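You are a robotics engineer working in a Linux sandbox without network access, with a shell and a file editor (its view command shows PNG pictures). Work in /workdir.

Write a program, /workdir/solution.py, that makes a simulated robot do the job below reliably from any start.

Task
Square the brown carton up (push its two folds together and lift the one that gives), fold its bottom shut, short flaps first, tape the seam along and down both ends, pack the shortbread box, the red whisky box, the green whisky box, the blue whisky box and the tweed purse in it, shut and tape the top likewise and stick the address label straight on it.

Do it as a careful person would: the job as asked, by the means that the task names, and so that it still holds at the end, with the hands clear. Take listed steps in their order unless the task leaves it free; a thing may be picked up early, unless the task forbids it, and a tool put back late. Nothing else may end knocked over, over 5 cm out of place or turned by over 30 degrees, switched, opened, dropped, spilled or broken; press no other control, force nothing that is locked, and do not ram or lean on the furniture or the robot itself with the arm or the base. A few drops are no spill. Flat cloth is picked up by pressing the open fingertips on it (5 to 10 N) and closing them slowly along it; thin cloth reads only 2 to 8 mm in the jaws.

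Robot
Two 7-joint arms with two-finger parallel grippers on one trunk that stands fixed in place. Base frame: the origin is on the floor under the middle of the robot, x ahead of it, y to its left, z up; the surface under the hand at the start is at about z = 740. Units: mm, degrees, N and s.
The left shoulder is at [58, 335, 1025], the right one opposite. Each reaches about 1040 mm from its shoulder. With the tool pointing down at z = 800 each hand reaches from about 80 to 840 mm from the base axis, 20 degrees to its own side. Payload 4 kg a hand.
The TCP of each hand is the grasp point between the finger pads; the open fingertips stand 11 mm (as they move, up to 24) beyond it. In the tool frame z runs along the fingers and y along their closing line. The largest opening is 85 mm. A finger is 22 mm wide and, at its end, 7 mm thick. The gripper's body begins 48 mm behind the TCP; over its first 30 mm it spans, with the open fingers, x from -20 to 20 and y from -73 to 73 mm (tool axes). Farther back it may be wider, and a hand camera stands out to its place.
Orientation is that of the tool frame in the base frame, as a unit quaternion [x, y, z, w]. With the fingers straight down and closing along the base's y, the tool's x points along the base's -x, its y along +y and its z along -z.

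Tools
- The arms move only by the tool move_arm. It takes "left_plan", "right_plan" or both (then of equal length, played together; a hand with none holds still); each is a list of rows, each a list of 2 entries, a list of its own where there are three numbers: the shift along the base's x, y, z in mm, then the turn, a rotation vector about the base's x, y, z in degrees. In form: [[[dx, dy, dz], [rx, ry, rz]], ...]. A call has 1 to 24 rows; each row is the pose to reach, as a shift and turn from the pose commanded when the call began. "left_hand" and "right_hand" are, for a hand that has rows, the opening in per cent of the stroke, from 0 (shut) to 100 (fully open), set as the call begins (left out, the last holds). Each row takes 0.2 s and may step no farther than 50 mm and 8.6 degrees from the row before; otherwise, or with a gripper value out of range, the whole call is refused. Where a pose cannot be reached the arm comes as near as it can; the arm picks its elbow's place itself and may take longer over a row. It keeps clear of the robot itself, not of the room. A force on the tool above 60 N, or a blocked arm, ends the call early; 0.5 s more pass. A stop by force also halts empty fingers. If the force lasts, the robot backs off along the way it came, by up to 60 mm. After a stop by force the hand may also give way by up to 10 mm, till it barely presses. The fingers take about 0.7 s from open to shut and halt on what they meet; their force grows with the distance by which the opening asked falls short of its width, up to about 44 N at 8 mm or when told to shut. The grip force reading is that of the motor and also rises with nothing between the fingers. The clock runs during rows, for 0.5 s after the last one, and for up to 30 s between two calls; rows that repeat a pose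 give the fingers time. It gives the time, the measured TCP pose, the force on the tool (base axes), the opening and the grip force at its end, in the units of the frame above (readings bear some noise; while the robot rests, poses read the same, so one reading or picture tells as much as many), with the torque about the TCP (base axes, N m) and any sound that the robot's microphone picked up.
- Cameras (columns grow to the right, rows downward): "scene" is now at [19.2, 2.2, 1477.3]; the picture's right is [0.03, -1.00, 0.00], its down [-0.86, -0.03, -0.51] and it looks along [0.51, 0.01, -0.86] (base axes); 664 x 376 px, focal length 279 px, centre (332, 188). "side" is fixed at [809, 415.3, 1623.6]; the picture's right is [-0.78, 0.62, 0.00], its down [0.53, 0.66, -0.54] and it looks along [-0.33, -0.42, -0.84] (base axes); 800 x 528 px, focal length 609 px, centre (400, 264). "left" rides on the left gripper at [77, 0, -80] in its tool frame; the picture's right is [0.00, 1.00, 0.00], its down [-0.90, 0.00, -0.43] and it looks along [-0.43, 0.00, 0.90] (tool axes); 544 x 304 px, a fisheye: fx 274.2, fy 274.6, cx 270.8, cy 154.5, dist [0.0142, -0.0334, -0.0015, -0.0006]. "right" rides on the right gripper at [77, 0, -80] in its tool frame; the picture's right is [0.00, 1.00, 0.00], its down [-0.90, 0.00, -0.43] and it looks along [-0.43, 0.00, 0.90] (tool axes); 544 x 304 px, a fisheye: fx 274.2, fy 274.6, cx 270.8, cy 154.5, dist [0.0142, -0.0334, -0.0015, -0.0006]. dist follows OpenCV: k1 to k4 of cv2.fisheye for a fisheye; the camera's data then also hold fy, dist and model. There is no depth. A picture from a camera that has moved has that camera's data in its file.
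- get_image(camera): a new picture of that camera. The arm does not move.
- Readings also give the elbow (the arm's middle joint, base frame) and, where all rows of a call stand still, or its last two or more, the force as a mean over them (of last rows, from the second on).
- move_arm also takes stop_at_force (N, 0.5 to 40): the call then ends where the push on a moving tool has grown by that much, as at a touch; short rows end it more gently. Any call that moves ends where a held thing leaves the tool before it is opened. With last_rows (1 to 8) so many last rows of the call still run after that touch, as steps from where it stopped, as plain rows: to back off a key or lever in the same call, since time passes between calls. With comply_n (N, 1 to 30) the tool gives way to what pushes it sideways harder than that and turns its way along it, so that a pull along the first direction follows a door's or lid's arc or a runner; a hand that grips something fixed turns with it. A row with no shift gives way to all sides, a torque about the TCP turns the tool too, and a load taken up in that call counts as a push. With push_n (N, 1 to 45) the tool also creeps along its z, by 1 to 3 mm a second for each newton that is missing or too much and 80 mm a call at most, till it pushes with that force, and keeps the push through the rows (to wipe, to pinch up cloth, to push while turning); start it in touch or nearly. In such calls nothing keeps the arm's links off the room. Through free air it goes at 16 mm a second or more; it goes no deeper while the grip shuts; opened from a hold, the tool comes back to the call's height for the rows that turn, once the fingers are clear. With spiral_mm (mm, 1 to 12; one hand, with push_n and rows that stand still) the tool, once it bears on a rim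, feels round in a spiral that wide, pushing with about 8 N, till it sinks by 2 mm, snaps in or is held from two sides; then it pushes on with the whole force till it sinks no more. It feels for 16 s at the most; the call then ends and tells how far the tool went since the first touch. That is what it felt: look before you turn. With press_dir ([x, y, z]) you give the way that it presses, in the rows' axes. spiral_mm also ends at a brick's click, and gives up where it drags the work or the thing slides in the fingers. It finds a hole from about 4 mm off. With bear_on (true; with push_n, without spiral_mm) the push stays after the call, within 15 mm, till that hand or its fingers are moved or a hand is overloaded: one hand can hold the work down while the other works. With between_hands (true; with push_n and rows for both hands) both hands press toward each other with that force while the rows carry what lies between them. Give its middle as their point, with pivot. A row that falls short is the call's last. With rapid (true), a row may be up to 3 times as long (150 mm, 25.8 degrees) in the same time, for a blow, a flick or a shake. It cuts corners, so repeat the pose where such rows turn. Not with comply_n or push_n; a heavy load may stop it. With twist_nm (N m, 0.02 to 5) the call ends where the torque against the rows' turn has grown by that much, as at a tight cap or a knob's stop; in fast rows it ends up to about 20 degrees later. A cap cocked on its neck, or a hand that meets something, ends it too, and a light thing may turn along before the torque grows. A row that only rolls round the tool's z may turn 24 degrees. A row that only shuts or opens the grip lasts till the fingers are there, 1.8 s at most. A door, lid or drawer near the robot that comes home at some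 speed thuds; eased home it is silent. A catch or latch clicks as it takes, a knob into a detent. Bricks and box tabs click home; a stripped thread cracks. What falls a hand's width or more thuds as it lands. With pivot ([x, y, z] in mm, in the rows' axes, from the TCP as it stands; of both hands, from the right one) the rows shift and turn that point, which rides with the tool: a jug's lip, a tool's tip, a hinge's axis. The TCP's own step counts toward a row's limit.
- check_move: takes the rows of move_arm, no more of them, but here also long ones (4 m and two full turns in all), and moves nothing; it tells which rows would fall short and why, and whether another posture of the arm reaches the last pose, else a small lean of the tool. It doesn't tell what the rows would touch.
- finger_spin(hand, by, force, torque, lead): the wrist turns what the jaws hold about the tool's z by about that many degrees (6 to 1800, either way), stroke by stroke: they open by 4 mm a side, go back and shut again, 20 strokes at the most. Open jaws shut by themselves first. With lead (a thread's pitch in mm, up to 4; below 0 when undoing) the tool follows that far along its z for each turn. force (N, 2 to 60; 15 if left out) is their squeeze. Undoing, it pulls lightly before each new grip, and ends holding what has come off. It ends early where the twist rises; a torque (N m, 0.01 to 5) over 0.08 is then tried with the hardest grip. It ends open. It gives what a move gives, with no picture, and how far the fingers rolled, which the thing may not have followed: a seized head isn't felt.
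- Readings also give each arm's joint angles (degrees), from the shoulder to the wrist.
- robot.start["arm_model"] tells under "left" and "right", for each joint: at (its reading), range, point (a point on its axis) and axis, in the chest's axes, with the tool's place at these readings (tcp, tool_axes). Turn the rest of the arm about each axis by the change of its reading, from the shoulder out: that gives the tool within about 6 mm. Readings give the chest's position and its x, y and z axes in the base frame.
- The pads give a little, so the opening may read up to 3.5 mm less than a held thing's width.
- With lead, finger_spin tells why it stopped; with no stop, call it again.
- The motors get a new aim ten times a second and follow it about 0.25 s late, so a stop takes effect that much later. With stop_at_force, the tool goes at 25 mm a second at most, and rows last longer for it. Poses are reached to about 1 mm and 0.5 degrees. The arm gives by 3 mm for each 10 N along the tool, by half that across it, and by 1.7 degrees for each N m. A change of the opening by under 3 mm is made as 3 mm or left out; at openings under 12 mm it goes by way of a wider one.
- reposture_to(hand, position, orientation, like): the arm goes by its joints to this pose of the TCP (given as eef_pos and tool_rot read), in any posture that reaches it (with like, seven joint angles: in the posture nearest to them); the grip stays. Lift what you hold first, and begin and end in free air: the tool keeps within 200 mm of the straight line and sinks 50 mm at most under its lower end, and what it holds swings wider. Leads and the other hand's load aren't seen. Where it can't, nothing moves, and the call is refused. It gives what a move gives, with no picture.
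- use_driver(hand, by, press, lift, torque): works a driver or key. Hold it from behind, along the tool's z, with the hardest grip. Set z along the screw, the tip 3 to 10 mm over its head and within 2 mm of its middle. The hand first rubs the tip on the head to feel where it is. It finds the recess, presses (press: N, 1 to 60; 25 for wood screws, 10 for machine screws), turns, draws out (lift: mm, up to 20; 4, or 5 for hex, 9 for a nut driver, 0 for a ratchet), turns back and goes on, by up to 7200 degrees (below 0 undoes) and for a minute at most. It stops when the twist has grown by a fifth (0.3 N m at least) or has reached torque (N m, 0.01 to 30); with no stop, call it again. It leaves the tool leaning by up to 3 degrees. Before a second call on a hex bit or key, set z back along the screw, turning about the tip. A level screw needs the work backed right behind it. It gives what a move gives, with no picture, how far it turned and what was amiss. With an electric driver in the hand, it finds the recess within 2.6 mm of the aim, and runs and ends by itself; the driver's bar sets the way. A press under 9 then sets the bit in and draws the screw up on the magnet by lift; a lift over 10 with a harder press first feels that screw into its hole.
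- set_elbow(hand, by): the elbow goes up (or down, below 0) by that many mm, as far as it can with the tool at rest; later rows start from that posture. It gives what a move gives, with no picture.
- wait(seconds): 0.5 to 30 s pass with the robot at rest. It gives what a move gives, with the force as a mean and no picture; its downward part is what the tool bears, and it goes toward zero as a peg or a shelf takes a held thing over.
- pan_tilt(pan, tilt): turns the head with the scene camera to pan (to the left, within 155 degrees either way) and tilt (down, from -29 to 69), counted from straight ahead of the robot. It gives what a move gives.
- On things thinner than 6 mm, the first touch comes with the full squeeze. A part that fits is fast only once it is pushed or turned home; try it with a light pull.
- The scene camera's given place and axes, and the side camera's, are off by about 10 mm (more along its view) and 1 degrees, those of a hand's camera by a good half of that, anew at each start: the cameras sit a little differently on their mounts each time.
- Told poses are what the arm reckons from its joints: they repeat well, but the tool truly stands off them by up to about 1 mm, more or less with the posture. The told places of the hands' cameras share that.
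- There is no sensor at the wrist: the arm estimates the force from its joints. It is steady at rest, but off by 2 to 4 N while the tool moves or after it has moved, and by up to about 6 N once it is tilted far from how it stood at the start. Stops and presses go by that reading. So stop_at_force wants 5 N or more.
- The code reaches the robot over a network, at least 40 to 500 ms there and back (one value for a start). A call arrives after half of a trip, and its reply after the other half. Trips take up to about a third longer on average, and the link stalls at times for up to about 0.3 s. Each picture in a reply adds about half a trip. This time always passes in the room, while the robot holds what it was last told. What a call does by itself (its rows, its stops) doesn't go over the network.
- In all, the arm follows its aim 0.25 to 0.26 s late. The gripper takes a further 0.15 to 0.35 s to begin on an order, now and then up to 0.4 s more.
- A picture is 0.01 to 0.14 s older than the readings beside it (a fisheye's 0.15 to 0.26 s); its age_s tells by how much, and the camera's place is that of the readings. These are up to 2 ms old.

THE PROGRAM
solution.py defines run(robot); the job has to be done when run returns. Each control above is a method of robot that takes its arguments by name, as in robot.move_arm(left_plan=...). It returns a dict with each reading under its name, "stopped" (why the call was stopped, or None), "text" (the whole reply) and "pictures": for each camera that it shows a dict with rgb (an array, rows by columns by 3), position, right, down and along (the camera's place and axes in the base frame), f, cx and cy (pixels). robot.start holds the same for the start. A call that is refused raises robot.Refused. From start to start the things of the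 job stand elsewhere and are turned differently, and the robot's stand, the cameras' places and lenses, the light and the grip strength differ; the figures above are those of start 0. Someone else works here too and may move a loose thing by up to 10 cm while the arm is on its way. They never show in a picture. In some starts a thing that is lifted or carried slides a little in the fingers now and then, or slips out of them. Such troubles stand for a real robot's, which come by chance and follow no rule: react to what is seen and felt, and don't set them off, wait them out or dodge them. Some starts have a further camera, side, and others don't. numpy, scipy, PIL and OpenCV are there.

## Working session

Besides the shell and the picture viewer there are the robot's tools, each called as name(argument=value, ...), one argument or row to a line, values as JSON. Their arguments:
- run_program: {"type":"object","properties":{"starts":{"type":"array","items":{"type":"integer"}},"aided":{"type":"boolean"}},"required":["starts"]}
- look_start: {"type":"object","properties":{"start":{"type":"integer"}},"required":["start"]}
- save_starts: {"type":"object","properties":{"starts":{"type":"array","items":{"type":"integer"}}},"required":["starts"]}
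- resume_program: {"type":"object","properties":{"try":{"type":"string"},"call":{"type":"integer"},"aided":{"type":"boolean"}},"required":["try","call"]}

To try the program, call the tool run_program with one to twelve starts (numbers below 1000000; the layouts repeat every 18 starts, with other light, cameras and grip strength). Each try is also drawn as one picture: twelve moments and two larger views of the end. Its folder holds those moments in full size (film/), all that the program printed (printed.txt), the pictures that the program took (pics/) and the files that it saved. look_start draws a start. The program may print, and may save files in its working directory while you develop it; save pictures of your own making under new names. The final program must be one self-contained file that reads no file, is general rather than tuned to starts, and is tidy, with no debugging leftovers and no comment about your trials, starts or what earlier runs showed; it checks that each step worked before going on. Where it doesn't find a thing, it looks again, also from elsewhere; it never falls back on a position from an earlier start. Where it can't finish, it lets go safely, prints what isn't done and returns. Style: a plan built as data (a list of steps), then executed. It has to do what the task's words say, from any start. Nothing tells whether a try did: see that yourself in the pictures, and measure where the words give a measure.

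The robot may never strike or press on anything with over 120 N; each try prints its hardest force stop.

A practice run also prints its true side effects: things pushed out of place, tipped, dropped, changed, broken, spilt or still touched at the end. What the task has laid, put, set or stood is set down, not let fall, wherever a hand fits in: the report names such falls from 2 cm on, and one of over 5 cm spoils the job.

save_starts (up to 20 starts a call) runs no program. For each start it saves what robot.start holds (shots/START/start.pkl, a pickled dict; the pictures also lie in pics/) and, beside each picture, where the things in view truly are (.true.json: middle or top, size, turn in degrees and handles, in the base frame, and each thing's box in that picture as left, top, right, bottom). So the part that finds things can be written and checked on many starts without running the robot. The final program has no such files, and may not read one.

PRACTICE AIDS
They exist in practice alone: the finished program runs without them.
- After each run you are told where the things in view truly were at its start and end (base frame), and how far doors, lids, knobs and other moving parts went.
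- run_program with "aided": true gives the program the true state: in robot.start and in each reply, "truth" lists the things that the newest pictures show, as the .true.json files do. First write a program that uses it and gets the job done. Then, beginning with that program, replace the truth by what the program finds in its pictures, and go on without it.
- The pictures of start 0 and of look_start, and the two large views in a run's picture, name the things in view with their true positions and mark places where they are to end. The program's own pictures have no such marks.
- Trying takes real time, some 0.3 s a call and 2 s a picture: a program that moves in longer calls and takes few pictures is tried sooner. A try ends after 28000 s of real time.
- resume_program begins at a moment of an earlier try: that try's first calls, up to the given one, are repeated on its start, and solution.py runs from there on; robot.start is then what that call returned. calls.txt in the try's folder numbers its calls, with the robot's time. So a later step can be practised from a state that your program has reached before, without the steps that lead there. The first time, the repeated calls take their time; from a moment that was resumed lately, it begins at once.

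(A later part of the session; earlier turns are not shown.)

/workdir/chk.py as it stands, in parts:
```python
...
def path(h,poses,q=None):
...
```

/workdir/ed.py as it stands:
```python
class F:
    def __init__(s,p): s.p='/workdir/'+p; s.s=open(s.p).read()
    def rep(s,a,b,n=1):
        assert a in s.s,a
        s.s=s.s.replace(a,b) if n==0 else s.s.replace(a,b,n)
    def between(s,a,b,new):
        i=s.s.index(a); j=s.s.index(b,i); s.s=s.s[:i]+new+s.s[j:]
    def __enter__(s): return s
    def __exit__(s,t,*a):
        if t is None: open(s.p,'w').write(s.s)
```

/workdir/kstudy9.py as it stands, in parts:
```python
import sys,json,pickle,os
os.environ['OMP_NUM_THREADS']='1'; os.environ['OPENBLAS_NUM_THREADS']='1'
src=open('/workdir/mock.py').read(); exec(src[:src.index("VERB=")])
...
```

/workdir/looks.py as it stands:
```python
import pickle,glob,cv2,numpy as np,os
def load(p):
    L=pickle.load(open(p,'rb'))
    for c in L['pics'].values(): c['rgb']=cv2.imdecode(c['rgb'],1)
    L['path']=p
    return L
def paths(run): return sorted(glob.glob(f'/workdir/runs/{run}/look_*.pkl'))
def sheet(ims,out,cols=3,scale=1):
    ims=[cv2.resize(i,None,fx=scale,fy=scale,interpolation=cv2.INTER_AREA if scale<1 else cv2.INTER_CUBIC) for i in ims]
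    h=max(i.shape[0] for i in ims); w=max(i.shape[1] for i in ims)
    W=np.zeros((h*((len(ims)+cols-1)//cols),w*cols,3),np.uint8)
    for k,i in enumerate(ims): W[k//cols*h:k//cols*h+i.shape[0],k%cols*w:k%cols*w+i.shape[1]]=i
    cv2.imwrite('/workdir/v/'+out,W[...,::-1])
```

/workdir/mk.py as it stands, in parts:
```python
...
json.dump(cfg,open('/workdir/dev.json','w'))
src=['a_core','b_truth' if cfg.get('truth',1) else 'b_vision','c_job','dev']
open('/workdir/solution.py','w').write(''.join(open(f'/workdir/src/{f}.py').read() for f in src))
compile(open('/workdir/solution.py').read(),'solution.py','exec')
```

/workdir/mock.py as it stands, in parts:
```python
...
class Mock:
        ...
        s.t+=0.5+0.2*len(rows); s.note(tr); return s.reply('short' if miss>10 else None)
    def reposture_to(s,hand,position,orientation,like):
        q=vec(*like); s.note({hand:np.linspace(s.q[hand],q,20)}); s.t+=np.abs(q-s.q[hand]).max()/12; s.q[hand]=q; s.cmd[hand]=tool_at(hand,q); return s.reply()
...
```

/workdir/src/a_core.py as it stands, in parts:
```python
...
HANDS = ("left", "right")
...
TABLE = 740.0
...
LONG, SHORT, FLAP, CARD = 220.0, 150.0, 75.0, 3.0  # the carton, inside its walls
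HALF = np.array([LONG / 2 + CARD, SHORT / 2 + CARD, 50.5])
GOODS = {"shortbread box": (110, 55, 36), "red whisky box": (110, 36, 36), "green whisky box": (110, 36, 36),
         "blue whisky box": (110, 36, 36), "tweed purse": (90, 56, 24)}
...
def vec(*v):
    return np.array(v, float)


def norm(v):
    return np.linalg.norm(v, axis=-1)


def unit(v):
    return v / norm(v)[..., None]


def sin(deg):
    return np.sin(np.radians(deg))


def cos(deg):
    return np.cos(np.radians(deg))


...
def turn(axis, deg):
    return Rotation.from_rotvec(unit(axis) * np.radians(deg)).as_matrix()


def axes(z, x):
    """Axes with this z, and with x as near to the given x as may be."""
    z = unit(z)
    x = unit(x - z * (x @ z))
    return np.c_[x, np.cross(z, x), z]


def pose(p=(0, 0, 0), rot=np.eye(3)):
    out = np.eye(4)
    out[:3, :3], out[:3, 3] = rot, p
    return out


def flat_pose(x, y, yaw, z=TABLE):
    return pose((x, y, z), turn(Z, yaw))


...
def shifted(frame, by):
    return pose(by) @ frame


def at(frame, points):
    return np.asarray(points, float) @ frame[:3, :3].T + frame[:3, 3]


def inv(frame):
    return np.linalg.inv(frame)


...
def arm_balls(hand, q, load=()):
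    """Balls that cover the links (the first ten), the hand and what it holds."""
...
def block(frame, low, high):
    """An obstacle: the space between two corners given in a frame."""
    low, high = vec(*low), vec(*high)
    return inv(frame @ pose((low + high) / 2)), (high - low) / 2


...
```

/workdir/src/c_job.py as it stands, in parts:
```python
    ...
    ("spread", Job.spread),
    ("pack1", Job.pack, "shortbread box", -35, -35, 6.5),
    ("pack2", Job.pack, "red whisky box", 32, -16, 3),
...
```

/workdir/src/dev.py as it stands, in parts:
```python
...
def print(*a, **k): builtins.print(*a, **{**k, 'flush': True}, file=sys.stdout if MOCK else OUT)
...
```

View /workdir/v/a.png

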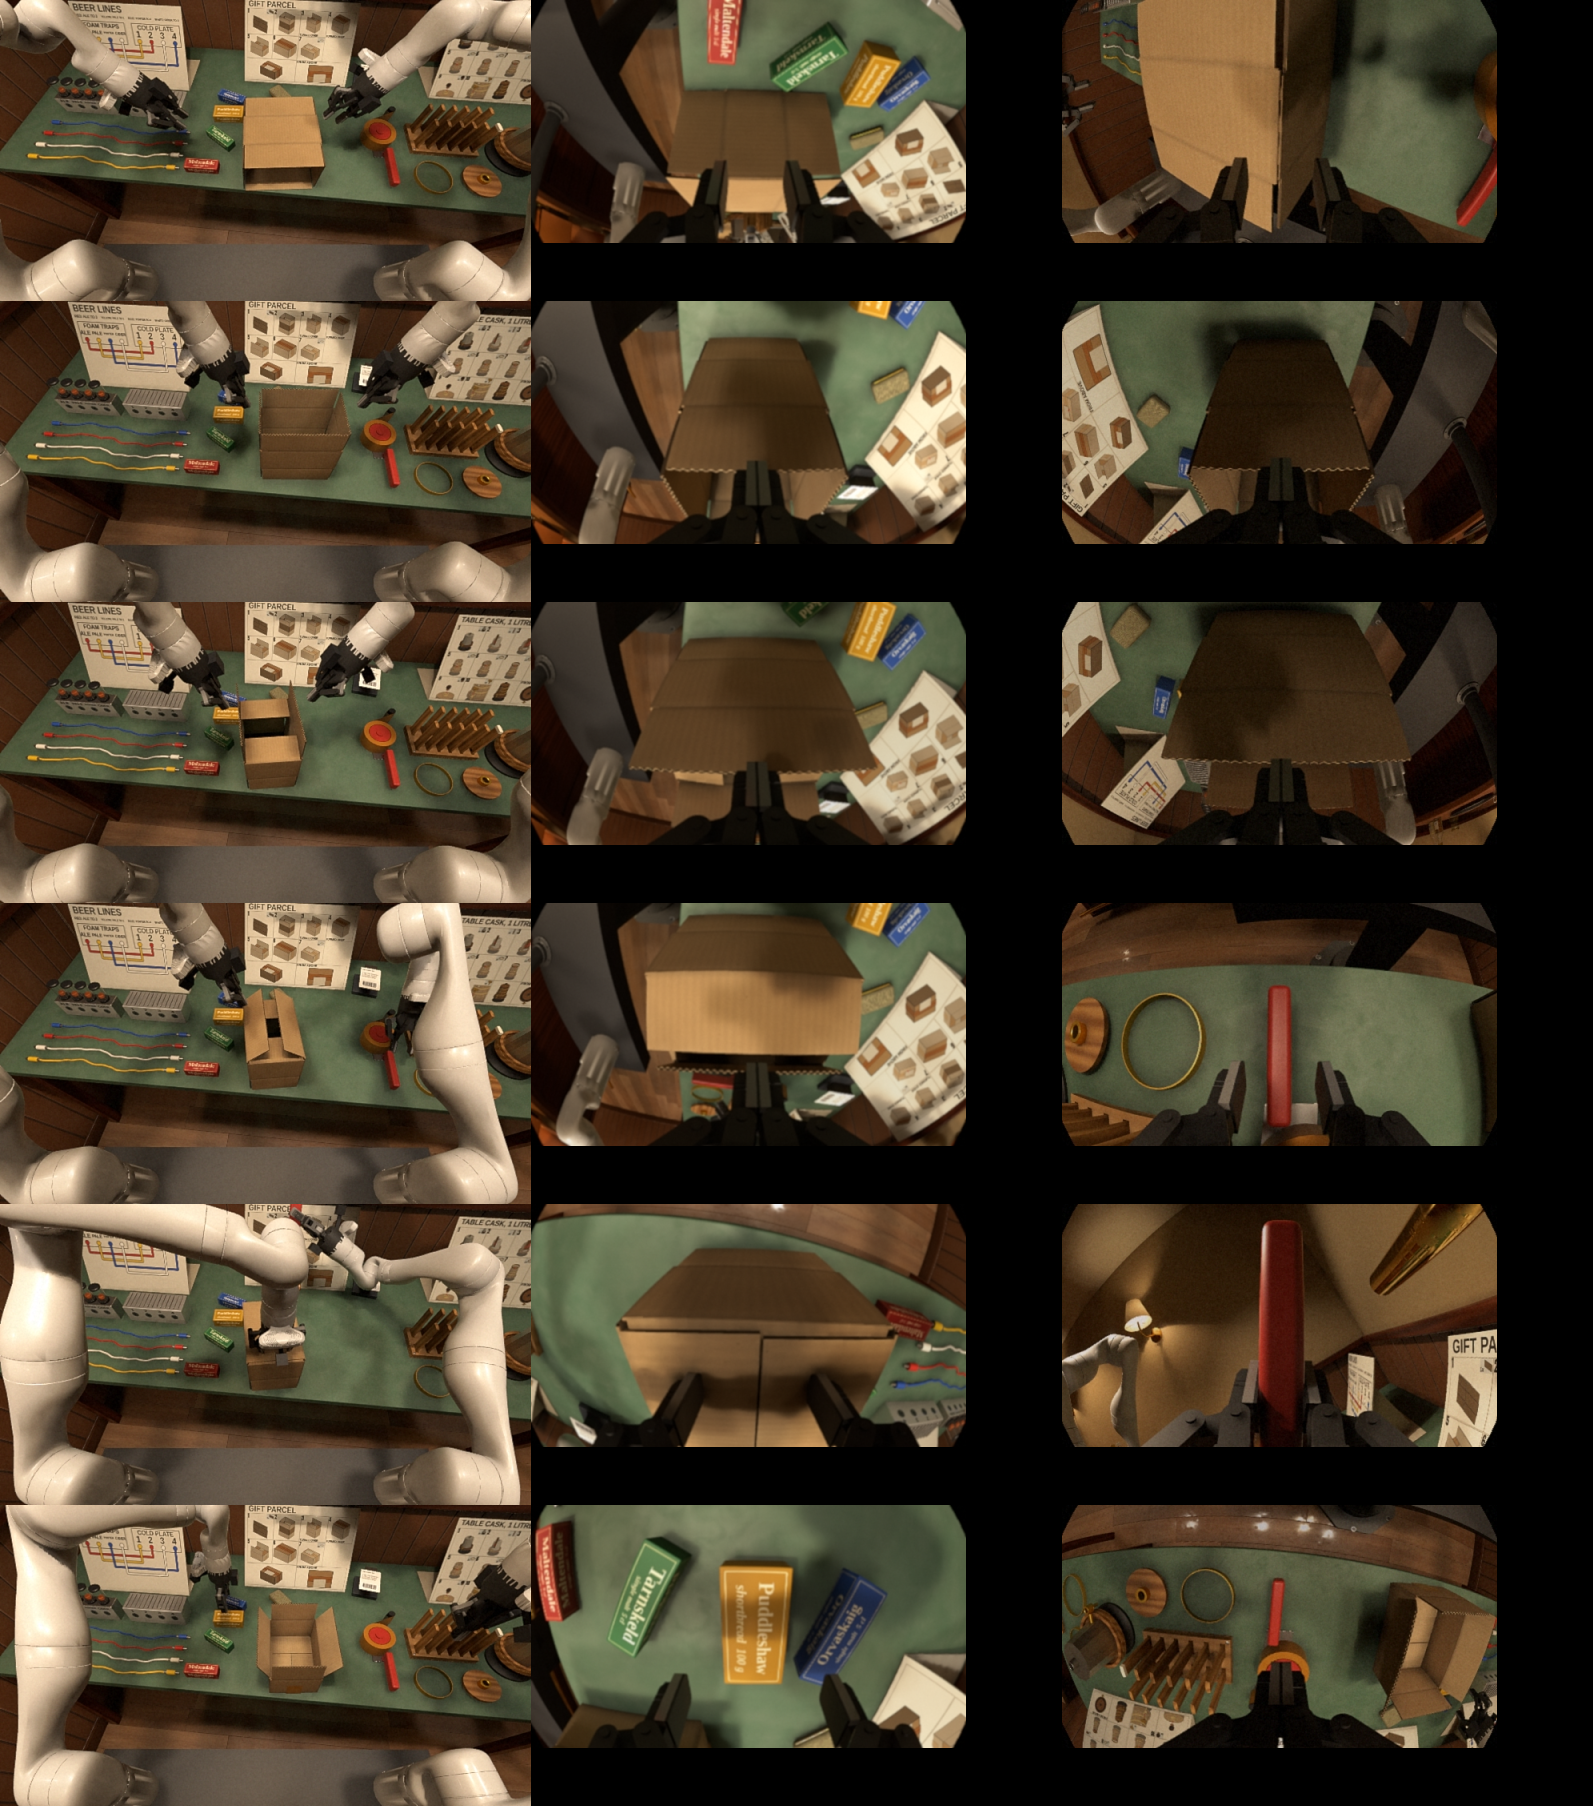

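```bash
cd /workdir && cat > src/b_fit.py <<'EOF'


# ---------------------------------------------------------------- shapes: blocks by colour

def carton_shape(place, flaps, corner=90):
    """flaps holds, for the bottom and the top, the angles of the four flaps, a long one first."""
    slant = SHORT / 2 * vec(cos(corner), -sin(corner), 0)
    folds = [-X * LONG / 2 - slant, X * LONG / 2 - slant, X * LONG / 2 + slant, -X * LONG / 2 + slant]
    plates = []
    for k, (a, b) in enumerate(zip(folds, folds[1:] + folds)):
        wall, half, height = place @ pose((a + b) / 2, axes(Z, b - a)), norm(b - a) / 2, HALF[2] - 3.5 * (k % 2)
        plates.append(block(wall, (-half, 0, -height), (half, CARD, height)))
        for end, angles in zip((-1, 1), flaps):
            hinge = wall @ pose(Z * end * height, turn(X, end * angles[k]))
            plates.append(block(hinge, (CARD - half, 0, min(0, end * FLAP)), (half - CARD, CARD, max(0, end * FLAP))))
    return {"card": plates}


def flat_shape(flat):
    return carton_shape(flat @ pose((SHORT / 2, 0, 6), axes(Y, X)), np.zeros((2, 4)), 2)


def disc(frame, radius, half_height):
    half = vec(radius, radius * np.tan(np.radians(11.25)), half_height)
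    return [block(frame @ pose(rot=turn(Z, 22.5 * k)), -half, half) for k in range(8)]


def gun_shape(gun):
    roll = gun @ pose((-104.2, 60, 0))
    return {"tape": disc(roll, 53.2, 24), "red": [block(gun, (-295, 23.5, -16), (-165, 45.5, 16)), *disc(roll, 38, 25)],
            None: [block(gun, (-60, -12, -29), (12, 40, 29))]}


def label_shape(label):
    return {"white": [block(label, (-57, -38, -0.2), (57, 38, 0.2))]}


def table_shape(room):
    return {"table": [block(room, (0, -1100, -1), (700, 1030, 0))]}


def box_shape(name, place):
    return {name.split()[0]: [block(place, -vec(*GOODS[name]) / 2, vec(*GOODS[name]) / 2)]}


def blocks_of(shape):
    return [b for blocks in shape.values() for b in blocks]


def edge_points(half, step):
    """Points along the edges of a block, in its own frame, and the edges' directions."""
    points, ways = [], []
    for k in np.flatnonzero(half > 3):
        n = int(np.ceil(2 * half[k] / step))
        for corner in product(*[(0,) if i == k else (-h, h) for i, h in enumerate(half)]):
            points.append(corner + np.outer((2 * np.arange(n) + 1) / n - 1, half * np.eye(3)[k]))
            ways.append(np.tile(np.eye(3)[k], (n, 1)))
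    return np.concatenate(points), np.concatenate(ways)


def meetings(blocks, eye, points):
    """For each block and point, the part of the way from eye to point at which the ray enters the block."""
    parts = np.full((len(blocks) + 1, len(points)), np.inf)
    for part, (into, half) in zip(parts, blocks):
        start, way = at(into, eye), (points - eye) @ into[:3, :3].T + 1e-9
        near = ((-np.sign(way) * half - start) / way).max(1)
        met = (near > 0) & (near < ((np.sign(way) * half - start) / way).min(1))
        part[met] = near[met]
    return parts


# ---------------------------------------------------------------- pictures

COLOURS = {"table": (80, 110, 85), "card": (195, 150, 100), "tape": (210, 130, 45), "red": (190, 50, 45),
           "green": (45, 115, 65), "blue": (45, 70, 140), "shortbread": (215, 155, 55), "tweed": (135, 120, 80),
           "white": (230, 225, 215)}


class View:
    """A picture, with its camera and the balls that cover the robot in it."""

    def __init__(self, name, picture, balls):
        self.name, self.balls, self.mount, self.maps = name, balls, np.eye(4), {}
        self.told = pose(picture["position"], axes(vec(*picture["along"]), vec(*picture["right"])))
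        self.focal, self.centre = vec(picture["f"], picture.get("fy", picture["f"])), vec(picture["cx"], picture["cy"])
        self.fisheye = picture.get("dist")
        self.rgb = cv2.GaussianBlur(np.float32(picture["rgb"]), (0, 0), 0.6)

    @property
    def eye(self):
        return (self.told @ self.mount)[:3, 3]

    def project(self, points):
        p = at(inv(self.told @ self.mount), points)
        if self.fisheye is None:
            return p[..., :2] / np.maximum(p[..., 2:], 1e-3) * self.focal + self.centre - 0.5
        angle = np.arctan2(norm(p[..., :2]), p[..., 2])
        bent = np.where(angle < 1.08, angle * np.polyval([*self.fisheye[::-1], 1], angle ** 2), 5 * angle)
        return unit(p[..., :2] + 1e-9) * bent[..., None] * self.focal + self.centre - 0.5

    def shows(self, points):
        """Which points lie within the picture and are not hidden by the robot."""
        pixels, rays, to_balls = self.project(points), points - self.eye, self.balls[:, :3] - self.eye
        along = np.clip(unit(rays) @ to_balls.T, 0, norm(rays)[:, None])
        hidden = norm(to_balls) ** 2 + along * (along - 2 * unit(rays) @ to_balls.T) < self.balls[:, 3] ** 2
        return (pixels > 3).all(1) & (pixels < vec(*self.rgb.shape[1::-1]) - 4).all(1) & ~hidden.any(1)

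    def read(self, image, pixels):
        return cv2.remap(image, np.float32(pixels), None, cv2.INTER_LINEAR, borderMode=cv2.BORDER_REPLICATE)

    def unlikeness(self, colour):
        hue = np.float32(unit(vec(*COLOURS[colour])))
        level = np.clip(self.rgb @ hue, 130 if colour == "white" else 0, None)
        return norm(self.rgb - level[..., None] * hue) / (3 + 0.05 * level)

    def likeness(self, colour):
        """For each pixel, from 0 to 1, whether it has this colour, in light or in shade."""
        if colour not in self.maps:
            self.maps[colour] = 1 / (1 + (self.unlikeness(colour) / 2) ** 4)
        return self.maps[colour]

    def outline(self, shape, others, step):
        """Points where a colour of the shape ends in this view: their block, place in it, and outward direction."""
        blocks = blocks_of(shape)
        colours = np.array([str(c) for c, part in shape.items() for _ in part] + ["None"] * (len(others) + 1))
        found = []
        for k, (into, half) in enumerate(blocks):
            local, ways = edge_points(half, step)
            facing = np.sign(local) * at(into, self.eye) > half
            on_rim = ((facing & (ways == 0)).sum(1) == 1) & (colours[k] != "None")
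            outward = unit(np.cross(local - at(into, self.eye), ways))
            outward *= np.sign((outward * local).sum(1))[:, None]
            found.append(np.c_[np.full(len(local), k), local, at(inv(into), local), outward @ into[:3, :3]][on_rim])
        found = np.concatenate(found)
        index, points, outward = found[:, 0].astype(int), found[:, 4:7], found[:, 7:]
        pixel = norm(points - self.eye)[:, None] / self.focal[0]
        keep = self.shows(points)
        for aside in (-1.5, 0.1, 1, 2.5, 5):
            parts = meetings(blocks + others, self.eye, (points + outward * pixel * aside)[keep])
            same = (colours[parts.argmin(0)] == colours[index[keep]]) & np.isfinite(parts.min(0))
            keep[keep] = same if aside < 0 else ~same & ((parts.min(0) > 1) | (aside > 2))
        return index[keep], found[keep, 1:4], points[keep], outward[keep], colours[index[keep]]

    def edges(self, points, outward, colours, reach):
        """The pixels, within reach (mm) of these points, where their colours end; the normals; how clear each is."""
        pixels = self.project(points)
        normals = unit(self.project(points + 0.2 * outward) - pixels)
        span = np.clip(reach * self.focal[0] / norm(points - self.eye), 2.5, 45)
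        steps = np.arange(-np.ceil(span.max()) - 5, np.ceil(span.max()) + 5.1, 0.5)
        lines = pixels[:, None] + normals[:, None] * steps[:, None]
        beside = [lines + k * normals[:, None, ::-1] * (1, -1) for k in (-1.2, 0, 1.2)]
        tones = np.log(10 + np.mean([self.read(self.rgb, b) for b in beside], 0))
        like = np.zeros(lines.shape[:2])
        for colour in set(colours):
            like[colours == colour] = np.mean([self.read(self.likeness(colour), b[colours == colour]) for b in beside], 0)
        like = ndimage.uniform_filter1d(like, 5, 1)
        change = np.roll(tones, -2, 1) - np.roll(tones, 2, 1)
        change = norm(change - 0.7 * change.mean(2, keepdims=True))
        clear = np.maximum(0, np.roll(like, 5, 1) - 0.8 * np.roll(like, -5, 1)) * change / (change + 0.1)
        peak = (change >= np.roll(change, 1, 1)) & (change > np.roll(change, -1, 1))
        merit = clear * peak * np.maximum(0, 1 - (steps / span[:, None]) ** 4)
        rows, best = np.arange(len(points)), merit.argmax(1).clip(1, len(steps) - 2)
        before, top, after = (change[rows, best + k] for k in (-1, 0, 1))
        finer = np.clip(0.25 * (after - before) / (2 * top - before - after + 1e-9), -0.3, 0.3)
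        return lines[rows, best] + normals * finer[:, None], normals, merit[rows, best]


def moved(place, by):
    """A pose after a shift along x and y, and a turn on the spot."""
    return pose(place[:3, 3] + (by[0], by[1], 0), turn(Z, by[2]) @ place[:3, :3])


def fit(views, shape_of, spread, others, reaches=(20, 8, 3), step=12):
    """The parameters with which a shape's outline best meets the edges in the views.

    Also gives the share of the outline that was met, and how uncertain each parameter stays."""
    def misses(values):
        frames = inv(np.array([into for into, _ in blocks_of(shape_of(values))]))
        out = []
        for view, index, local, pixels, normals, blur, _ in marks:
            points = np.einsum("nij,nj->ni", frames[index, :3, :3], local) + frames[index, :3, 3]
            out.append(((view.project(points) - pixels) * normals).sum(1) / blur)
        return np.concatenate(out)

    values, spread = np.zeros(len(spread)), vec(*spread)
    for reach in reaches:
        shape, marks = shape_of(values), []
        for view in views:
            index, local, points, outward, colours = view.outline(shape, others, step)
            if len(index):
                pixels, normals, clear = view.edges(points, outward, colours, reach)
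                blur = 0.5 + 0.6 * view.focal[0] / norm(points - view.eye)
                marks.append((view, index, local, pixels, normals, blur, clear))
        if not marks:
            return values, 0, spread
        clear, miss = np.concatenate([m[-1] for m in marks]), misses(values)
        slopes = np.array([(misses(values + nudge) - miss) / 0.01 for nudge in 0.01 * np.eye(len(values))]).T
        change = 0 * values
        for tolerance in np.geomspace(reach, max(1, reach / 6), 8):
            weights = clear * (clear > 0.08) / (1 + ((miss + slopes @ change) / tolerance) ** 2) ** 2 / 3
            normal = slopes.T * weights @ slopes + np.diag(spread ** -2)
            change = -np.linalg.solve(normal, slopes.T * weights @ miss + values / spread ** 2)
        values = values + change
    met = (clear > 0.08) & (np.abs(misses(values)) < 2.5)
    return values, met.sum() / (len(met) + 5), np.sqrt(np.diag(inv(normal)))
EOF
cat > vis.py <<'EOF'
# offline vision helpers
import os,sys,json,time
os.environ['OMP_NUM_THREADS']=os.environ['OPENBLAS_NUM_THREADS']='1'
from looks import *
for f in ('a_core','b_fit','b_vision','c_job'):
    p=f'/workdir/src/{f}.py'
    if os.path.exists('/workdir/src/b_vision.py') or f in ('a_core','b_fit'): exec(compile(open(p).read(),p,'exec'))
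np.set_printoptions(precision=1,suppress=True,linewidth=170)
RUNS=['054_start10','054_start4']+[f'055_start{k}' for k in (3,19,22,24,25,26,29,32)]
def ints(v): return ','.join(str(int(round(x))) for x in v)
def truth(L,n): return [t for t in L['truth'] if t['name']==n]
def draw(view,shapes,others=[],scale=1,reach=3,step=12):
    im=np.uint8(255*np.clip(view.rgb/255,0,1)**0.7); im=cv2.resize(im,None,fx=scale,fy=scale,interpolation=cv2.INTER_CUBIC)
    for shape in shapes:
        i,l,p,o,c=view.outline(shape,others,step)
        if not len(i): continue
        px,n,cl=view.edges(p,o,c,reach)
        for a,b,q in zip(view.project(p),px,cl):
            A=tuple(int(v) for v in ((a+.5)*scale-.5)*16); B=tuple(int(v) for v in ((b+.5)*scale-.5)*16)
            if q>0.08: cv2.line(im,A,B,(255,255,0),1,cv2.LINE_AA,4)
            cv2.circle(im,A,14,(0,255,255) if q>0.08 else (255,0,255),-1,cv2.LINE_AA,4)
    return im
EOF
cat > /tmp/c1.py <<'EOF'
exec(open('/workdir/vis.py').read())
def balls(L,cam):
    out=[]
    for h in HANDS:
        q=vec(*L['state'][h+'_joint angles']); w=L['state'][h+'_grip_width']/2
        fing=np.array([(0,s*(w+o),z,r) for s in (1,-1) for o,z,r in ((5,8,18),(8,-12,20),(22,-36,24))])
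        c,r=arm_balls(h,q,[fing]); b=np.c_[c,r]
        out.append(b[-6:] if h==cam else np.delete(b,(10,11),0))
    return np.vstack(out)
def views(L): return [View(c,p,balls(L,c)) for c,p in L['pics'].items()]
res={}
for run in RUNS:
    Ls=[load(p) for p in paths(run)[:12]]
    V=[v for L in Ls[1:5]+Ls[6:12] for v in views(L)]
    gains={}
    for c in ('scene','left','right'):
        pts=vec(*product(range(390,700,12),range(-700,700,12),[TABLE])); S=[]
        for v in V:
            if v.name==c: S.append(v.read(v.rgb,v.project(pts[v.shows(pts)])[None])[0])
        S=np.concatenate(S); g=(S[:,1]-S[:,0])/(S.sum(1)+30); S=S[g>np.percentile(g,70)]
        t=np.median(S,0); gains[c]=COLOURS['table']/t
    for v in V: v.rgb*=np.float32(gains[v.name])
    t=truth(Ls[6],'brown carton') or truth(Ls[8],'brown carton'); flat=flat_pose(*t[0]['centre'][:2],t[0]['yaw']) if t else Ls[6]['job']['flat']
    M={}
    def shape_of(p):
        for k,c in enumerate(gains): M[c]=pose(p[3+6*k:6+6*k],Rotation.from_rotvec(np.radians(p[6+6*k:9+6*k])).as_matrix())
        for v in V: v.mount=M[v.name]
        return flat_shape(moved(flat,p))
    t0=time.time()
    p,q,s=fit(V,shape_of,[30,30,5]+[10,10,15,1,1,1]+[5,5,7,.6,.6,.6]*2,[],(40,20,8,3,3))
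    shape_of(p)
    print(run[4:],p[:3],'|',p[3:9],p[9:15],p[15:],round(q,2),s[:3],round(time.time()-t0,1),' '.join(ints(COLOURS['table']/g) for g in gains.values()))
    res[run]=dict(M),gains
    if run=='055_start25': sheet([draw(V[k],[shape_of(p)],scale=1.4,reach=6) for k in (2,6,7,11)],'a.png',2)
pickle.dump(res,open('/workdir/v/cal.pkl','wb'))
EOF
python /tmp/c1.py 2>&1 || (cp /tmp/c1.py c1.py; python c1.py)
```

```text
start10 [-1.4  0.2 -0.1] | [  4.8 -12.    7.7  -0.2  -0.   -0.8] [-1.8  8.4 10.9 -0.1 -0.2  0.1] [-2.1  1.5  5.2  0.5 -0.4  0. ] 0.98 [0.3 0.4 0.1] 0.7 86,103,76 112,126,93 104,122,89
start4 [-0.1  0.4 -0.4] | [-5.8 16.6  4.   0.6 -0.2 -0.8] [ 0.4  4.2  6.9 -0.6 -0.5  0.2] [ 0.7 -3.1  3.8  0.5  0.  -0. ] 0.99 [0.5 0.4 0.2] 0.7 89,103,73 98,116,85 99,112,79
start3 [-1.1  1.   0.3] | [  0.6 -20.  -12.2  -0.7  -0.4   1.1] [  2.4  -2.8 -11.1  -0.   -0.1  -0.2] [-5.1  1.3 19.2  0.2 -0.4 -0. ] 0.98 [0.3 0.4 0.1] 0.7 77,86,61 102,112,81 110,126,92
start19 [-0.5 -0.6 -0.3] | [ -0.8 -10.6  24.4  -0.6  -0.2   0.7] [-3.   1.5 17.9  0.2 -0.3  0. ] [-2.1  1.9  0.5  0.2  0.1  0.6] 0.99 [0.3 0.3 0.1] 0.7 111,133,102 99,121,91 106,130,101
start22 [-0.4  0.3 -0.4] | [-4.3 -8.  16.5 -1.1  0.7 -0.5] [ 1.8  3.7  0.3 -0.7  0.4  0.1] [ 1.  -0.8  8.3 -0.  -0.5 -0.2] 0.99 [0.5 0.4 0.2] 0.7 82,93,66 110,126,89 98,105,73
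start24 [ 0.5 -0.3 -0.4] | [  0.4  -9.6 -15.7  -0.2   0.5  -0. ] [ 2.7  4.6  7.9  0.3 -0.3  0. ] [ 0.8 -2.9  3.   0.6 -0.4 -0.3] 0.85 [0.4 0.3 0.2] 0.7 77,98,73 103,116,82 99,120,89
start25 [ 0.2 -0.9  0.3] | [  0.8 -12.    6.8  -1.1  -0.1   0.1] [-3.5 -1.2 -0.8  0.1 -0.5 -0.3] [-3.  -1.5  0.6  0.6 -0.1 -0.3] 0.9 [0.4 0.4 0.2] 0.7 87,97,68 98,112,81 71,80,54
start26 [0.2 0.9 0.4] | [-0.9 -3.1  1.9 -1.3 -0.2  0.4] [-4.9  0.8 -3.1  0.3 -0.1 -0.4] [ 2.   7.4  6.6 -0.2  0.3 -0.1] 0.9 [0.4 0.4 0.2] 0.7 89,98,70 109,126,91 104,117,86
start29 [ 0.1 -0.3 -0. ] | [-3.1 -3.  20.5 -0.8 -0.4 -0.2] [ 8.1  5.  -2.5  0.2  0.2 -0.2] [-3.5  3.7 10.6  0.4  0.6 -0.7] 0.97 [0.3 0.4 0.1] 0.7 86,96,70 96,111,81 119,130,92
start32 [-1.6  0.5  0.4] | [ 0.7 -0.7  5.4 -0.2 -0.1  0.8] [ 3.1 -2.7  0.5 -0.   0.  -0.7] [-3.7 -0.6 -5.8  0.4  0.  -0.1] 0.95 [0.4 0.4 0.1] 0.7 98,114,78 109,130,93 112,136,99
```

```bash
cd /workdir && sed -n 1,10p /tmp/c1.py | tail -9 >> vis.py && cat > /tmp/c2.py <<'EOF'
exec(open('/workdir/vis.py').read())
cal=pickle.load(open('/workdir/v/cal.pkl','rb'))
P=[]
for run in RUNS:
    Ls=[load(p) for p in paths(run)[:12]]
    V=[v for L in Ls[1:5]+Ls[6:12] for v in views(L)]
    gains=cal[run][1]
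    for v in V: v.rgb*=np.float32(gains[v.name]); v.f0=v.focal.copy()
    t=truth(Ls[6],'brown carton') or truth(Ls[8],'brown carton'); flat=flat_pose(*t[0]['centre'][:2],t[0]['yaw']) if t else Ls[6]['job']['flat']
    M={}
    def shape_of(p):
        for k,c in enumerate(gains): M[c]=pose(p[3+6*k:6+6*k],Rotation.from_rotvec(np.radians(p[6+6*k:9+6*k])).as_matrix())
        for v in V: v.mount=M[v.name]; v.focal=v.f0*(1+p[24+list(gains).index(v.name)]/100)
        S=flat_shape(shifted(moved(flat,p),Z*p[23]))['card']
        return {'card':[(i,h+(p[21],0,p[22])) if 0 else (np.diag([1,1,1,1.])@i@flat@pose((75,0,0))@np.diag([185/(185+p[21]),125/(125+p[22]),1,1])@inv(flat@pose((75,0,0))),h) for i,h in S]}
    p,q,s=fit(V,shape_of,[30,30,5]+[10,10,15,1,1,1]+[5,5,7,.6,.6,.6]*2+[5,5,.01]+[float(sys.argv[1])]*3,[],(40,20,8,3,3))
    shape_of(p); P.append(p)
    print(run[4:],p[:3],'|',p[3:6],p[9:12],p[15:18],p[21:],s[21:],round(q,2))
    if run=='055_start25': sheet([draw(V[k],[shape_of(p)],scale=1.6,reach=6) for k in (6,7,10,11)],'a.png',2)
print(np.mean(P,0))
EOF
python /tmp/c2.py 0.01; python /tmp/c2.py 2
```

```text
start10 [-1.1  0.5 -0.1] | [ 7.2 -2.8  1.4] [-2.8  7.   7.5] [-1.9 -2.2  2.2] [1.5 2.  0.  0.  0.  0. ] [0.4 0.4 0.  0.  0.  0. ] 0.98
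start4 [-0.   0.  -0.2] | [-3.2 10.2 -1. ] [-0.   4.1  4.1] [ 0.6 -2.7  1.2] [ 1.1  2.   0.   0.  -0.   0. ] [0.6 0.3 0.  0.  0.  0. ] 0.99
start3 [-0.9  0.5  0.3] | [  0.9 -10.8 -17.6] [  1.1  -4.8 -15.4] [-3.8 -0.  15.7] [ 1.5  2.1 -0.  -0.  -0.   0. ] [0.5 0.4 0.  0.  0.  0. ] 0.98
start19 [-0.2 -0.6 -0.4] | [-0.6 -1.  18. ] [-3.7 -1.2 14.5] [-1.1 -0.2 -3.2] [ 1.7  2.   0.   0.   0.  -0. ] [0.4 0.4 0.  0.  0.  0. ] 0.99
start22 [-0.4  0.1 -0.2] | [-0.9 -9.  11.4] [ 0.7  4.3 -3.6] [ 1.3 -0.4  5.2] [ 1.7  2.1 -0.   0.  -0.   0. ] [0.6 0.3 0.  0.  0.  0. ] 0.99
start24 [ 0.3 -0.3 -0.3] | [ -0.8  -2.5 -20.7] [1.8 3.6 5.4] [ 1.5 -5.2  0.1] [ 1.3  1.8  0.  -0.  -0.   0. ] [0.4 0.4 0.  0.  0.  0. ] 0.87
start25 [ 0.5 -0.6  0.3] | [-1.6 -2.8 -0. ] [-5.3 -2.5 -5. ] [-1.5 -2.9 -3.9] [ 2.1  2.4 -0.   0.  -0.   0. ] [0.4 0.4 0.  0.  0.  0. ] 0.91
start26 [0.5 0.8 0.3] | [-0.9  4.  -1.6] [-5.4 -1.1 -5.8] [3.6 6.3 4. ] [ 1.1  1.7 -0.  -0.   0.   0. ] [0.5 0.4 0.  0.  0.  0. ] 0.9
start29 [ 0.3 -0.3 -0.1] | [-1.6  6.3 16.4] [ 7.4  3.9 -5.4] [-2.9  1.8  7.9] [ 1.2  1.7  0.   0.  -0.  -0. ] [0.4 0.4 0.  0.  0.  0. ] 0.97
start32 [-1.5  0.4  0.4] | [3.1 3.8 4.3] [ 2.5 -2.7 -0.8] [-3.5 -0.9 -7.2] [ 0.4  1.  -0.   0.  -0.  -0. ] [0.5 0.4 0.  0.  0.  0. ] 0.95
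[-0.2  0.1  0.   0.2 -0.5  1.1 -0.2 -0.1  0.1 -0.4  1.1 -0.5 -0.2  0.  -0.2 -0.8 -0.6  2.2  0.1 -0.2 -0.2  1.4  1.9  0.   0.  -0.   0. ]
start10 [-1.1  0.5 -0.1] | [ 7.2 -2.6 -0.3] [-2.7  7.   7.2] [-3.2 -2.2  0.4] [1.4 2.  0.  0.2 0.1 0.5] [0.4 0.4 0.  1.2 0.5 0.4] 0.98
start4 [ 0.   0.  -0.2] | [-2.8 10.2 -0.9] [-0.4  4.3  5.2] [-0.5 -2.9 -0.2] [ 1.1  2.1  0.  -0.  -0.4  0.4] [0.6 0.3 0.  1.2 0.7 0.6] 0.99
start3 [-1.   1.1  0.4] | [  0.7 -11.4 -11.7] [ -0.5  -4.2 -13. ] [-4.6 -0.5 14.2] [ 1.6  2.2  0.  -0.7 -0.7  0.5] [0.5 0.4 0.  1.2 0.5 0.6] 0.98
start19 [-0.2 -0.6 -0.4] | [-0.5 -0.4 10.3] [-2.9 -1.1 13.5] [-1.  -0.2 -3. ] [ 1.6  2.   0.   1.   0.3 -0. ] [0.4 0.4 0.  1.2 0.5 0.5] 0.99
start22 [-0.3  0.2 -0.3] | [-0.9 -7.6  3.2] [ 0.4  4.3 -2.8] [-0.3 -1.1  2.9] [ 1.8  2.1 -0.   1.  -0.3  0.6] [0.6 0.3 0.  1.2 0.8 0.6] 0.99
start24 [ 0.4 -0.3 -0.2] | [ -0.9  -3.  -12.4] [1.6 3.6 5.5] [ 0.1 -5.  -2. ] [ 1.4  1.8  0.  -1.  -0.   0.6] [0.4 0.4 0.  1.2 0.6 0.7] 0.87
start25 [ 0.5 -0.5  0.3] | [-1.5 -2.7 -1. ] [-5.3 -2.5 -5. ] [-1.8 -2.9 -4.3] [ 2.1  2.4 -0.   0.1 -0.   0.1] [0.4 0.4 0.  1.1 0.7 0.5] 0.91
start26 [0.5 0.8 0.3] | [-1.2  4.1 -1.1] [-4.9 -1.1 -6.4] [2.4 6.2 2.1] [ 1.   1.7 -0.  -0.   0.2  0.5] [0.5 0.4 0.  1.2 0.6 0.5] 0.9
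start29 [ 0.3 -0.3 -0.1] | [-1.6  6.9  9.4] [ 7.3  4.  -5.1] [-3.   1.9  7.9] [ 1.2  1.7  0.   0.9 -0.1  0. ] [0.4 0.4 0.  1.2 0.5 0.5] 0.98
start32 [-1.5  0.4  0.4] | [3.1 3.9 3.7] [ 2.4 -2.7 -0.5] [-3.4 -0.9 -7. ] [ 0.4  1.  -0.   0.1 -0.1 -0.1] [0.5 0.4 0.  1.1 0.8 0.5] 0.95
[-0.2  0.1  0.   0.2 -0.3 -0.1 -0.1 -0.1  0.1 -0.5  1.2 -0.1 -0.1  0.1 -0.2 -1.5 -0.8  1.1  0.1 -0.1 -0.2  1.3  1.9  0.   0.2 -0.1  0.3]
```

View /workdir/v/a.png

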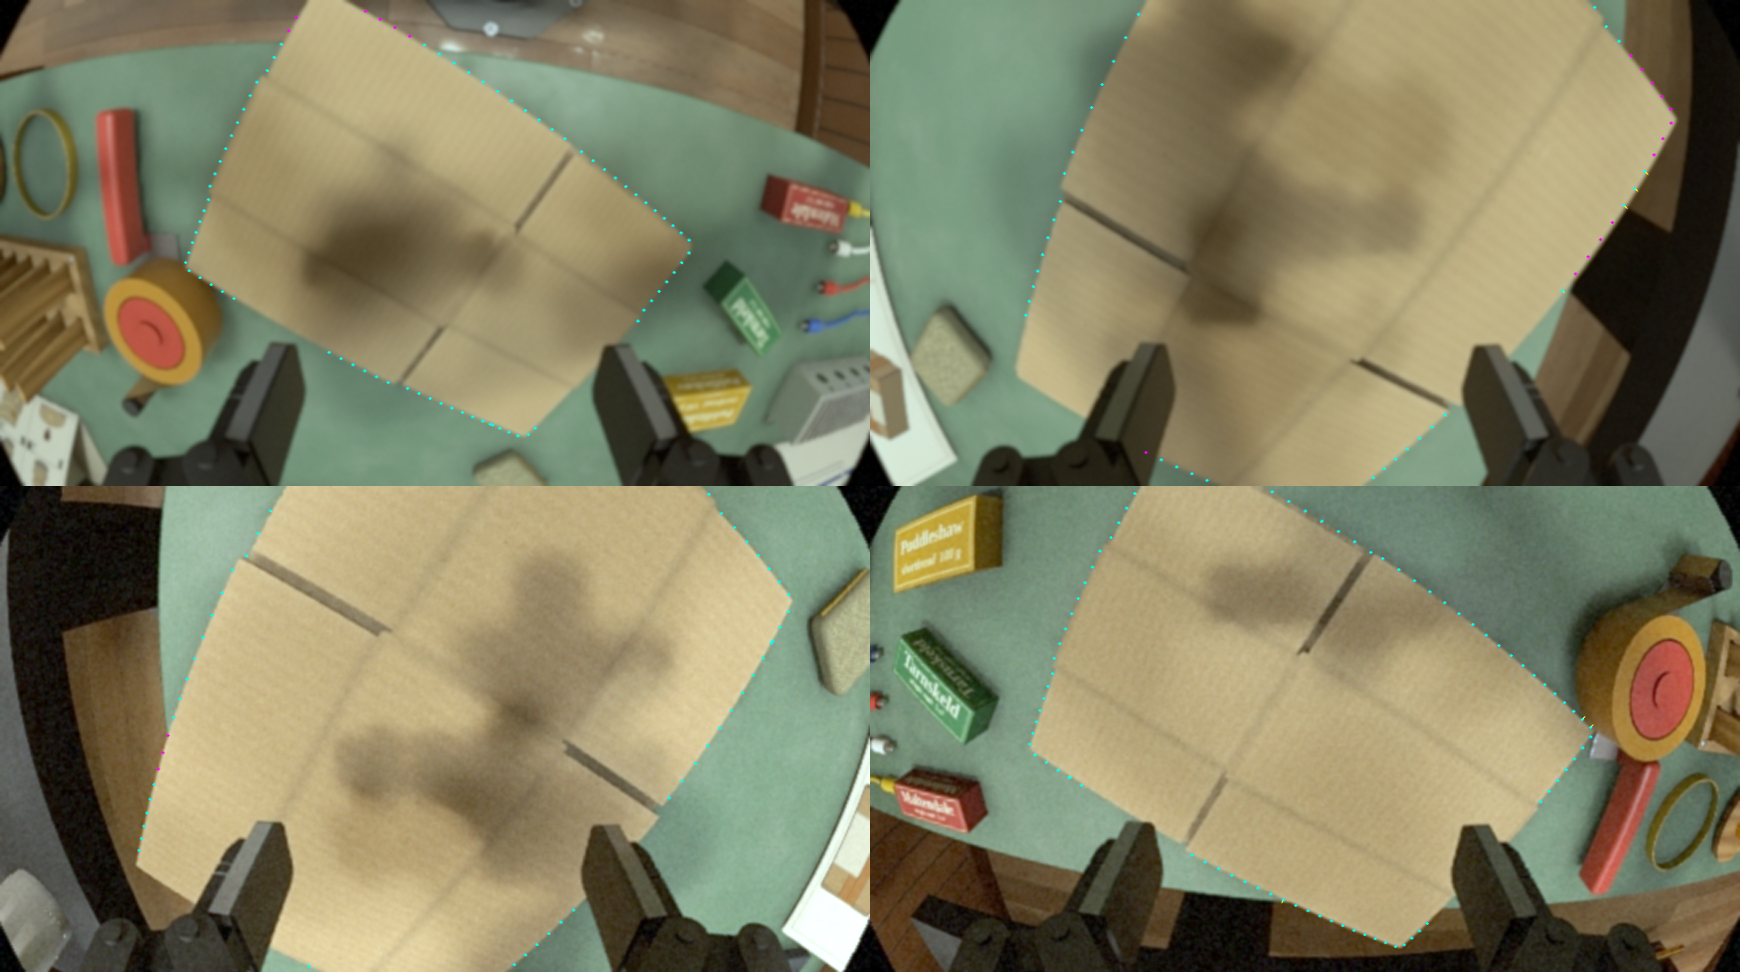

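```bash
cd /workdir && cat > /tmp/e.py <<'EOF'
import sys; sys.path.insert(0,'/workdir')
from ed import F
with F('src/b_fit.py') as f:
    f.rep('''            plates.append(block(hinge, (CARD - half, 0, min(0, end * FLAP)), (half - CARD, CARD, max(0, end * FLAP))))''',
'''            tip = end * (FLAP + HALF[2] - height)
            plates.append(block(hinge, (2.5 - half, 0, min(0, tip)), (half - 2.5, CARD, max(0, tip))))''')
    f.rep("tones = np.log(10 + np.mean([self.read(self.rgb, b) for b in beside], 0))","tones = np.mean([self.read(self.rgb, b) for b in beside], 0)")
    f.rep('''        change = norm(change - 0.7 * change.mean(2, keepdims=True))
''','''        change = norm(change - 0.7 * change.mean(2, keepdims=True))
        faint = 2 + 0.06 * tones.mean(2)
''')
    f.rep("(change + 0.1)","(change + faint)")
EOF
python /tmp/e.py; python /tmp/c2.py 0.01 | cut -c1-150| tail -4; python /tmp/c1.py | cut -c1-40 | tr '\n' ' '
cat > /tmp/c3.py <<'EOF'
exec(open('/workdir/vis.py').read())
cal=pickle.load(open('/workdir/v/cal.pkl','rb'))
rng=np.random.default_rng(0); S={}
for run in RUNS:
    for p in paths(run)[4::2]:
        L=load(p); J=L['job']
        shapes=[box_shape(n,pl) for n,pl in J['things'].items() if any(norm(pl[:3,3]-t['centre'])<3 for t in L['truth'])]
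        g=truth(L,'red tape gun'); c=truth(L,'brown carton'); l=truth(L,'address label')
        if g and g[0]['centre'][2]<772: shapes.append(gun_shape(flat_pose(*g[0]["centre"][:2], g[0]["yaw"]) @ pose((142, -51, 29))))
        if l and l[0]['centre'][2]==815: shapes.append(label_shape(J['label']))
        shapes.append(flat_shape(J['flat']) if J['carton'] is None else carton_shape(J['carton'],[[f[1],f[0]]*2 for f in J['flaps']]))
        shapes.append({'table':[block(J['room'],(30,-380,-1),(470,340,0))]})
        B=[b for s in shapes for b in blocks_of(s)]; C=np.array([str(c)+('' if k is not 'x' else '') for s in shapes for c,pt in s.items() for k in pt]+['None'])
        for v in views(L):
            v.mount=cal[run][0][v.name]; v.rgb*=np.float32(cal[run][1][v.name])
            for k,(into,half) in enumerate(B):
                P=at(inv(into),rng.uniform(-1,1,(40 if len([1 for x in C if x==C[k]])<3 else 5,3))*np.maximum(half-5,0))
                P=P[v.shows(P)]
                if not len(P): continue
                P=P[C[meetings(B,v.eye,P).argmin(0)]==C[k]]
                if len(P): S.setdefault(C[k],[]).append(v.read(v.rgb,v.project(P)[None])[0])
S={k:np.concatenate(v) for k,v in S.items() if k!='None'}
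pickle.dump(S,open('/workdir/v/col.pkl','wb'))
W=np.full((700,1800,3),255,np.uint8)
col={'table':(120,160,120),'card':(160,110,60),'tape':(255,120,0),'red':(255,0,0),'green':(0,170,0),'blue':(0,0,255),'shortbread':(220,200,0),'tweed':(200,0,200),'white':(0,0,0)}
for k,s in S.items():
    s=s[rng.permutation(len(s))[:2500]]; t=s.sum(1)
    for x,tt in zip(s,t):
        j=0 if tt<100 else 1 if tt<250 else 2
        cv2.circle(W,(int(600*j+250+500*(x[0]-x[1])/(tt+1)),int(350-800*(x[2]-x[1])/(tt+1))),1,col[k],-1)
    print(k,' | '.join(f"{ints(np.median(s[(t>a)&(t<=b)],0))} ({((t>a)&(t<=b)).mean():.2f})" for a,b in ((0,60),(60,120),(120,250),(250,400),(400,999)) if ((t>a)&(t<=b)).mean()>.02))
sheet([W],'a.png',1,0.9)
EOF
python /tmp/c3.py 2>&1 | grep -v Syntax
```

```text
start26 [0.1 1.  0.5] | [-0.9 10.1 -1. ] [-4.7  0.3 -3.6] [2.6 7.4 5.4] [-0.6 -0.2 -0.  -0.  -0.   0. ] [0.5 0.5 0.  0.  0.  0. ] 0.9
start29 [ 0.  -0.4  0. ] | [ 0.1 12.9 16.7] [ 8.   4.5 -3.8] [-3.8  2.8  9.3] [-0.4  0.4  0.   0.  -0.  -0. ] [0.4 0.4 0.  0.  0.  0. ] 0.97
start32 [-1.8  0.2  0.6] | [ 5.3 -0.3  4.9] [ 0.8 -0.9  0.5] [-4.1 -0.3 -5.5] [-1.3 -0.9 -0.  -0.   0.  -0. ] [0.5 0.4 0.  0.  0.  0. ] 0.94
[-0.4  0.1  0.1  1.   4.2  0.6  0.2 -0.2  0.1  0.2  1.9  1.2 -0.1 -0.1 -0.2 -1.7 -0.   3.6  0.2 -0.  -0.1 -0.3  0.4  0.   0.  -0.   0. ]
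start10 [-1.3  0.3 -0.1] | [ 9.  -1.1  2 start4 [ 0.3 -0.6 -0.3] | [-2.6 14.  -0. start3 [-1.3  1.3  0.5] | [  2.4  -4.7 - start19 [-0.6 -0.6 -0.2] | [ 1.2  1.9 18 start22 [ 0.1 -0.5 -0.4] | [-0.4  7.5  8 start24 [ 0.2 -0.3 -0.1] | [  1.2  -2.9  start25 [-0.   0.1  0.7] | [-1.9  2.1  2 start26 [0.1 1.  0.5] | [ 0.6 10.6 -2.4  start29 [-0.  -0.4  0.1] | [ 0.7 10.4 16 start32 [-1.5  0.3  0.5] | [ 3.4  3.8  1   B=[b for s in shapes for b in blocks_of(s)]; C=np.array([str(c)+('' if k is not 'x' else '') for s in shapes for c,pt in s.items() for k in pt]+['None'])
Traceback (most recent call last):
  File "/tmp/c3.py", line 7, in <module>
    shapes=[box_shape(n,pl) for n,pl in J['things'].items() if any(norm(pl[:3,3]-t['centre'])<3 for t in L['truth'])]
                                                               ~~~^^^^^^^^^^^^^^^^^^^^^^^^^^^^^^^^^^^^^^^^^^^^^^^^^^
  File "/tmp/c3.py", line 7, in <genexpr>
    shapes=[box_shape(n,pl) for n,pl in J['things'].items() if any(norm(pl[:3,3]-t['centre'])<3 for t in L['truth'])]
                                                                                 ~^^^^^^^^^^
KeyError: 'centre'
```

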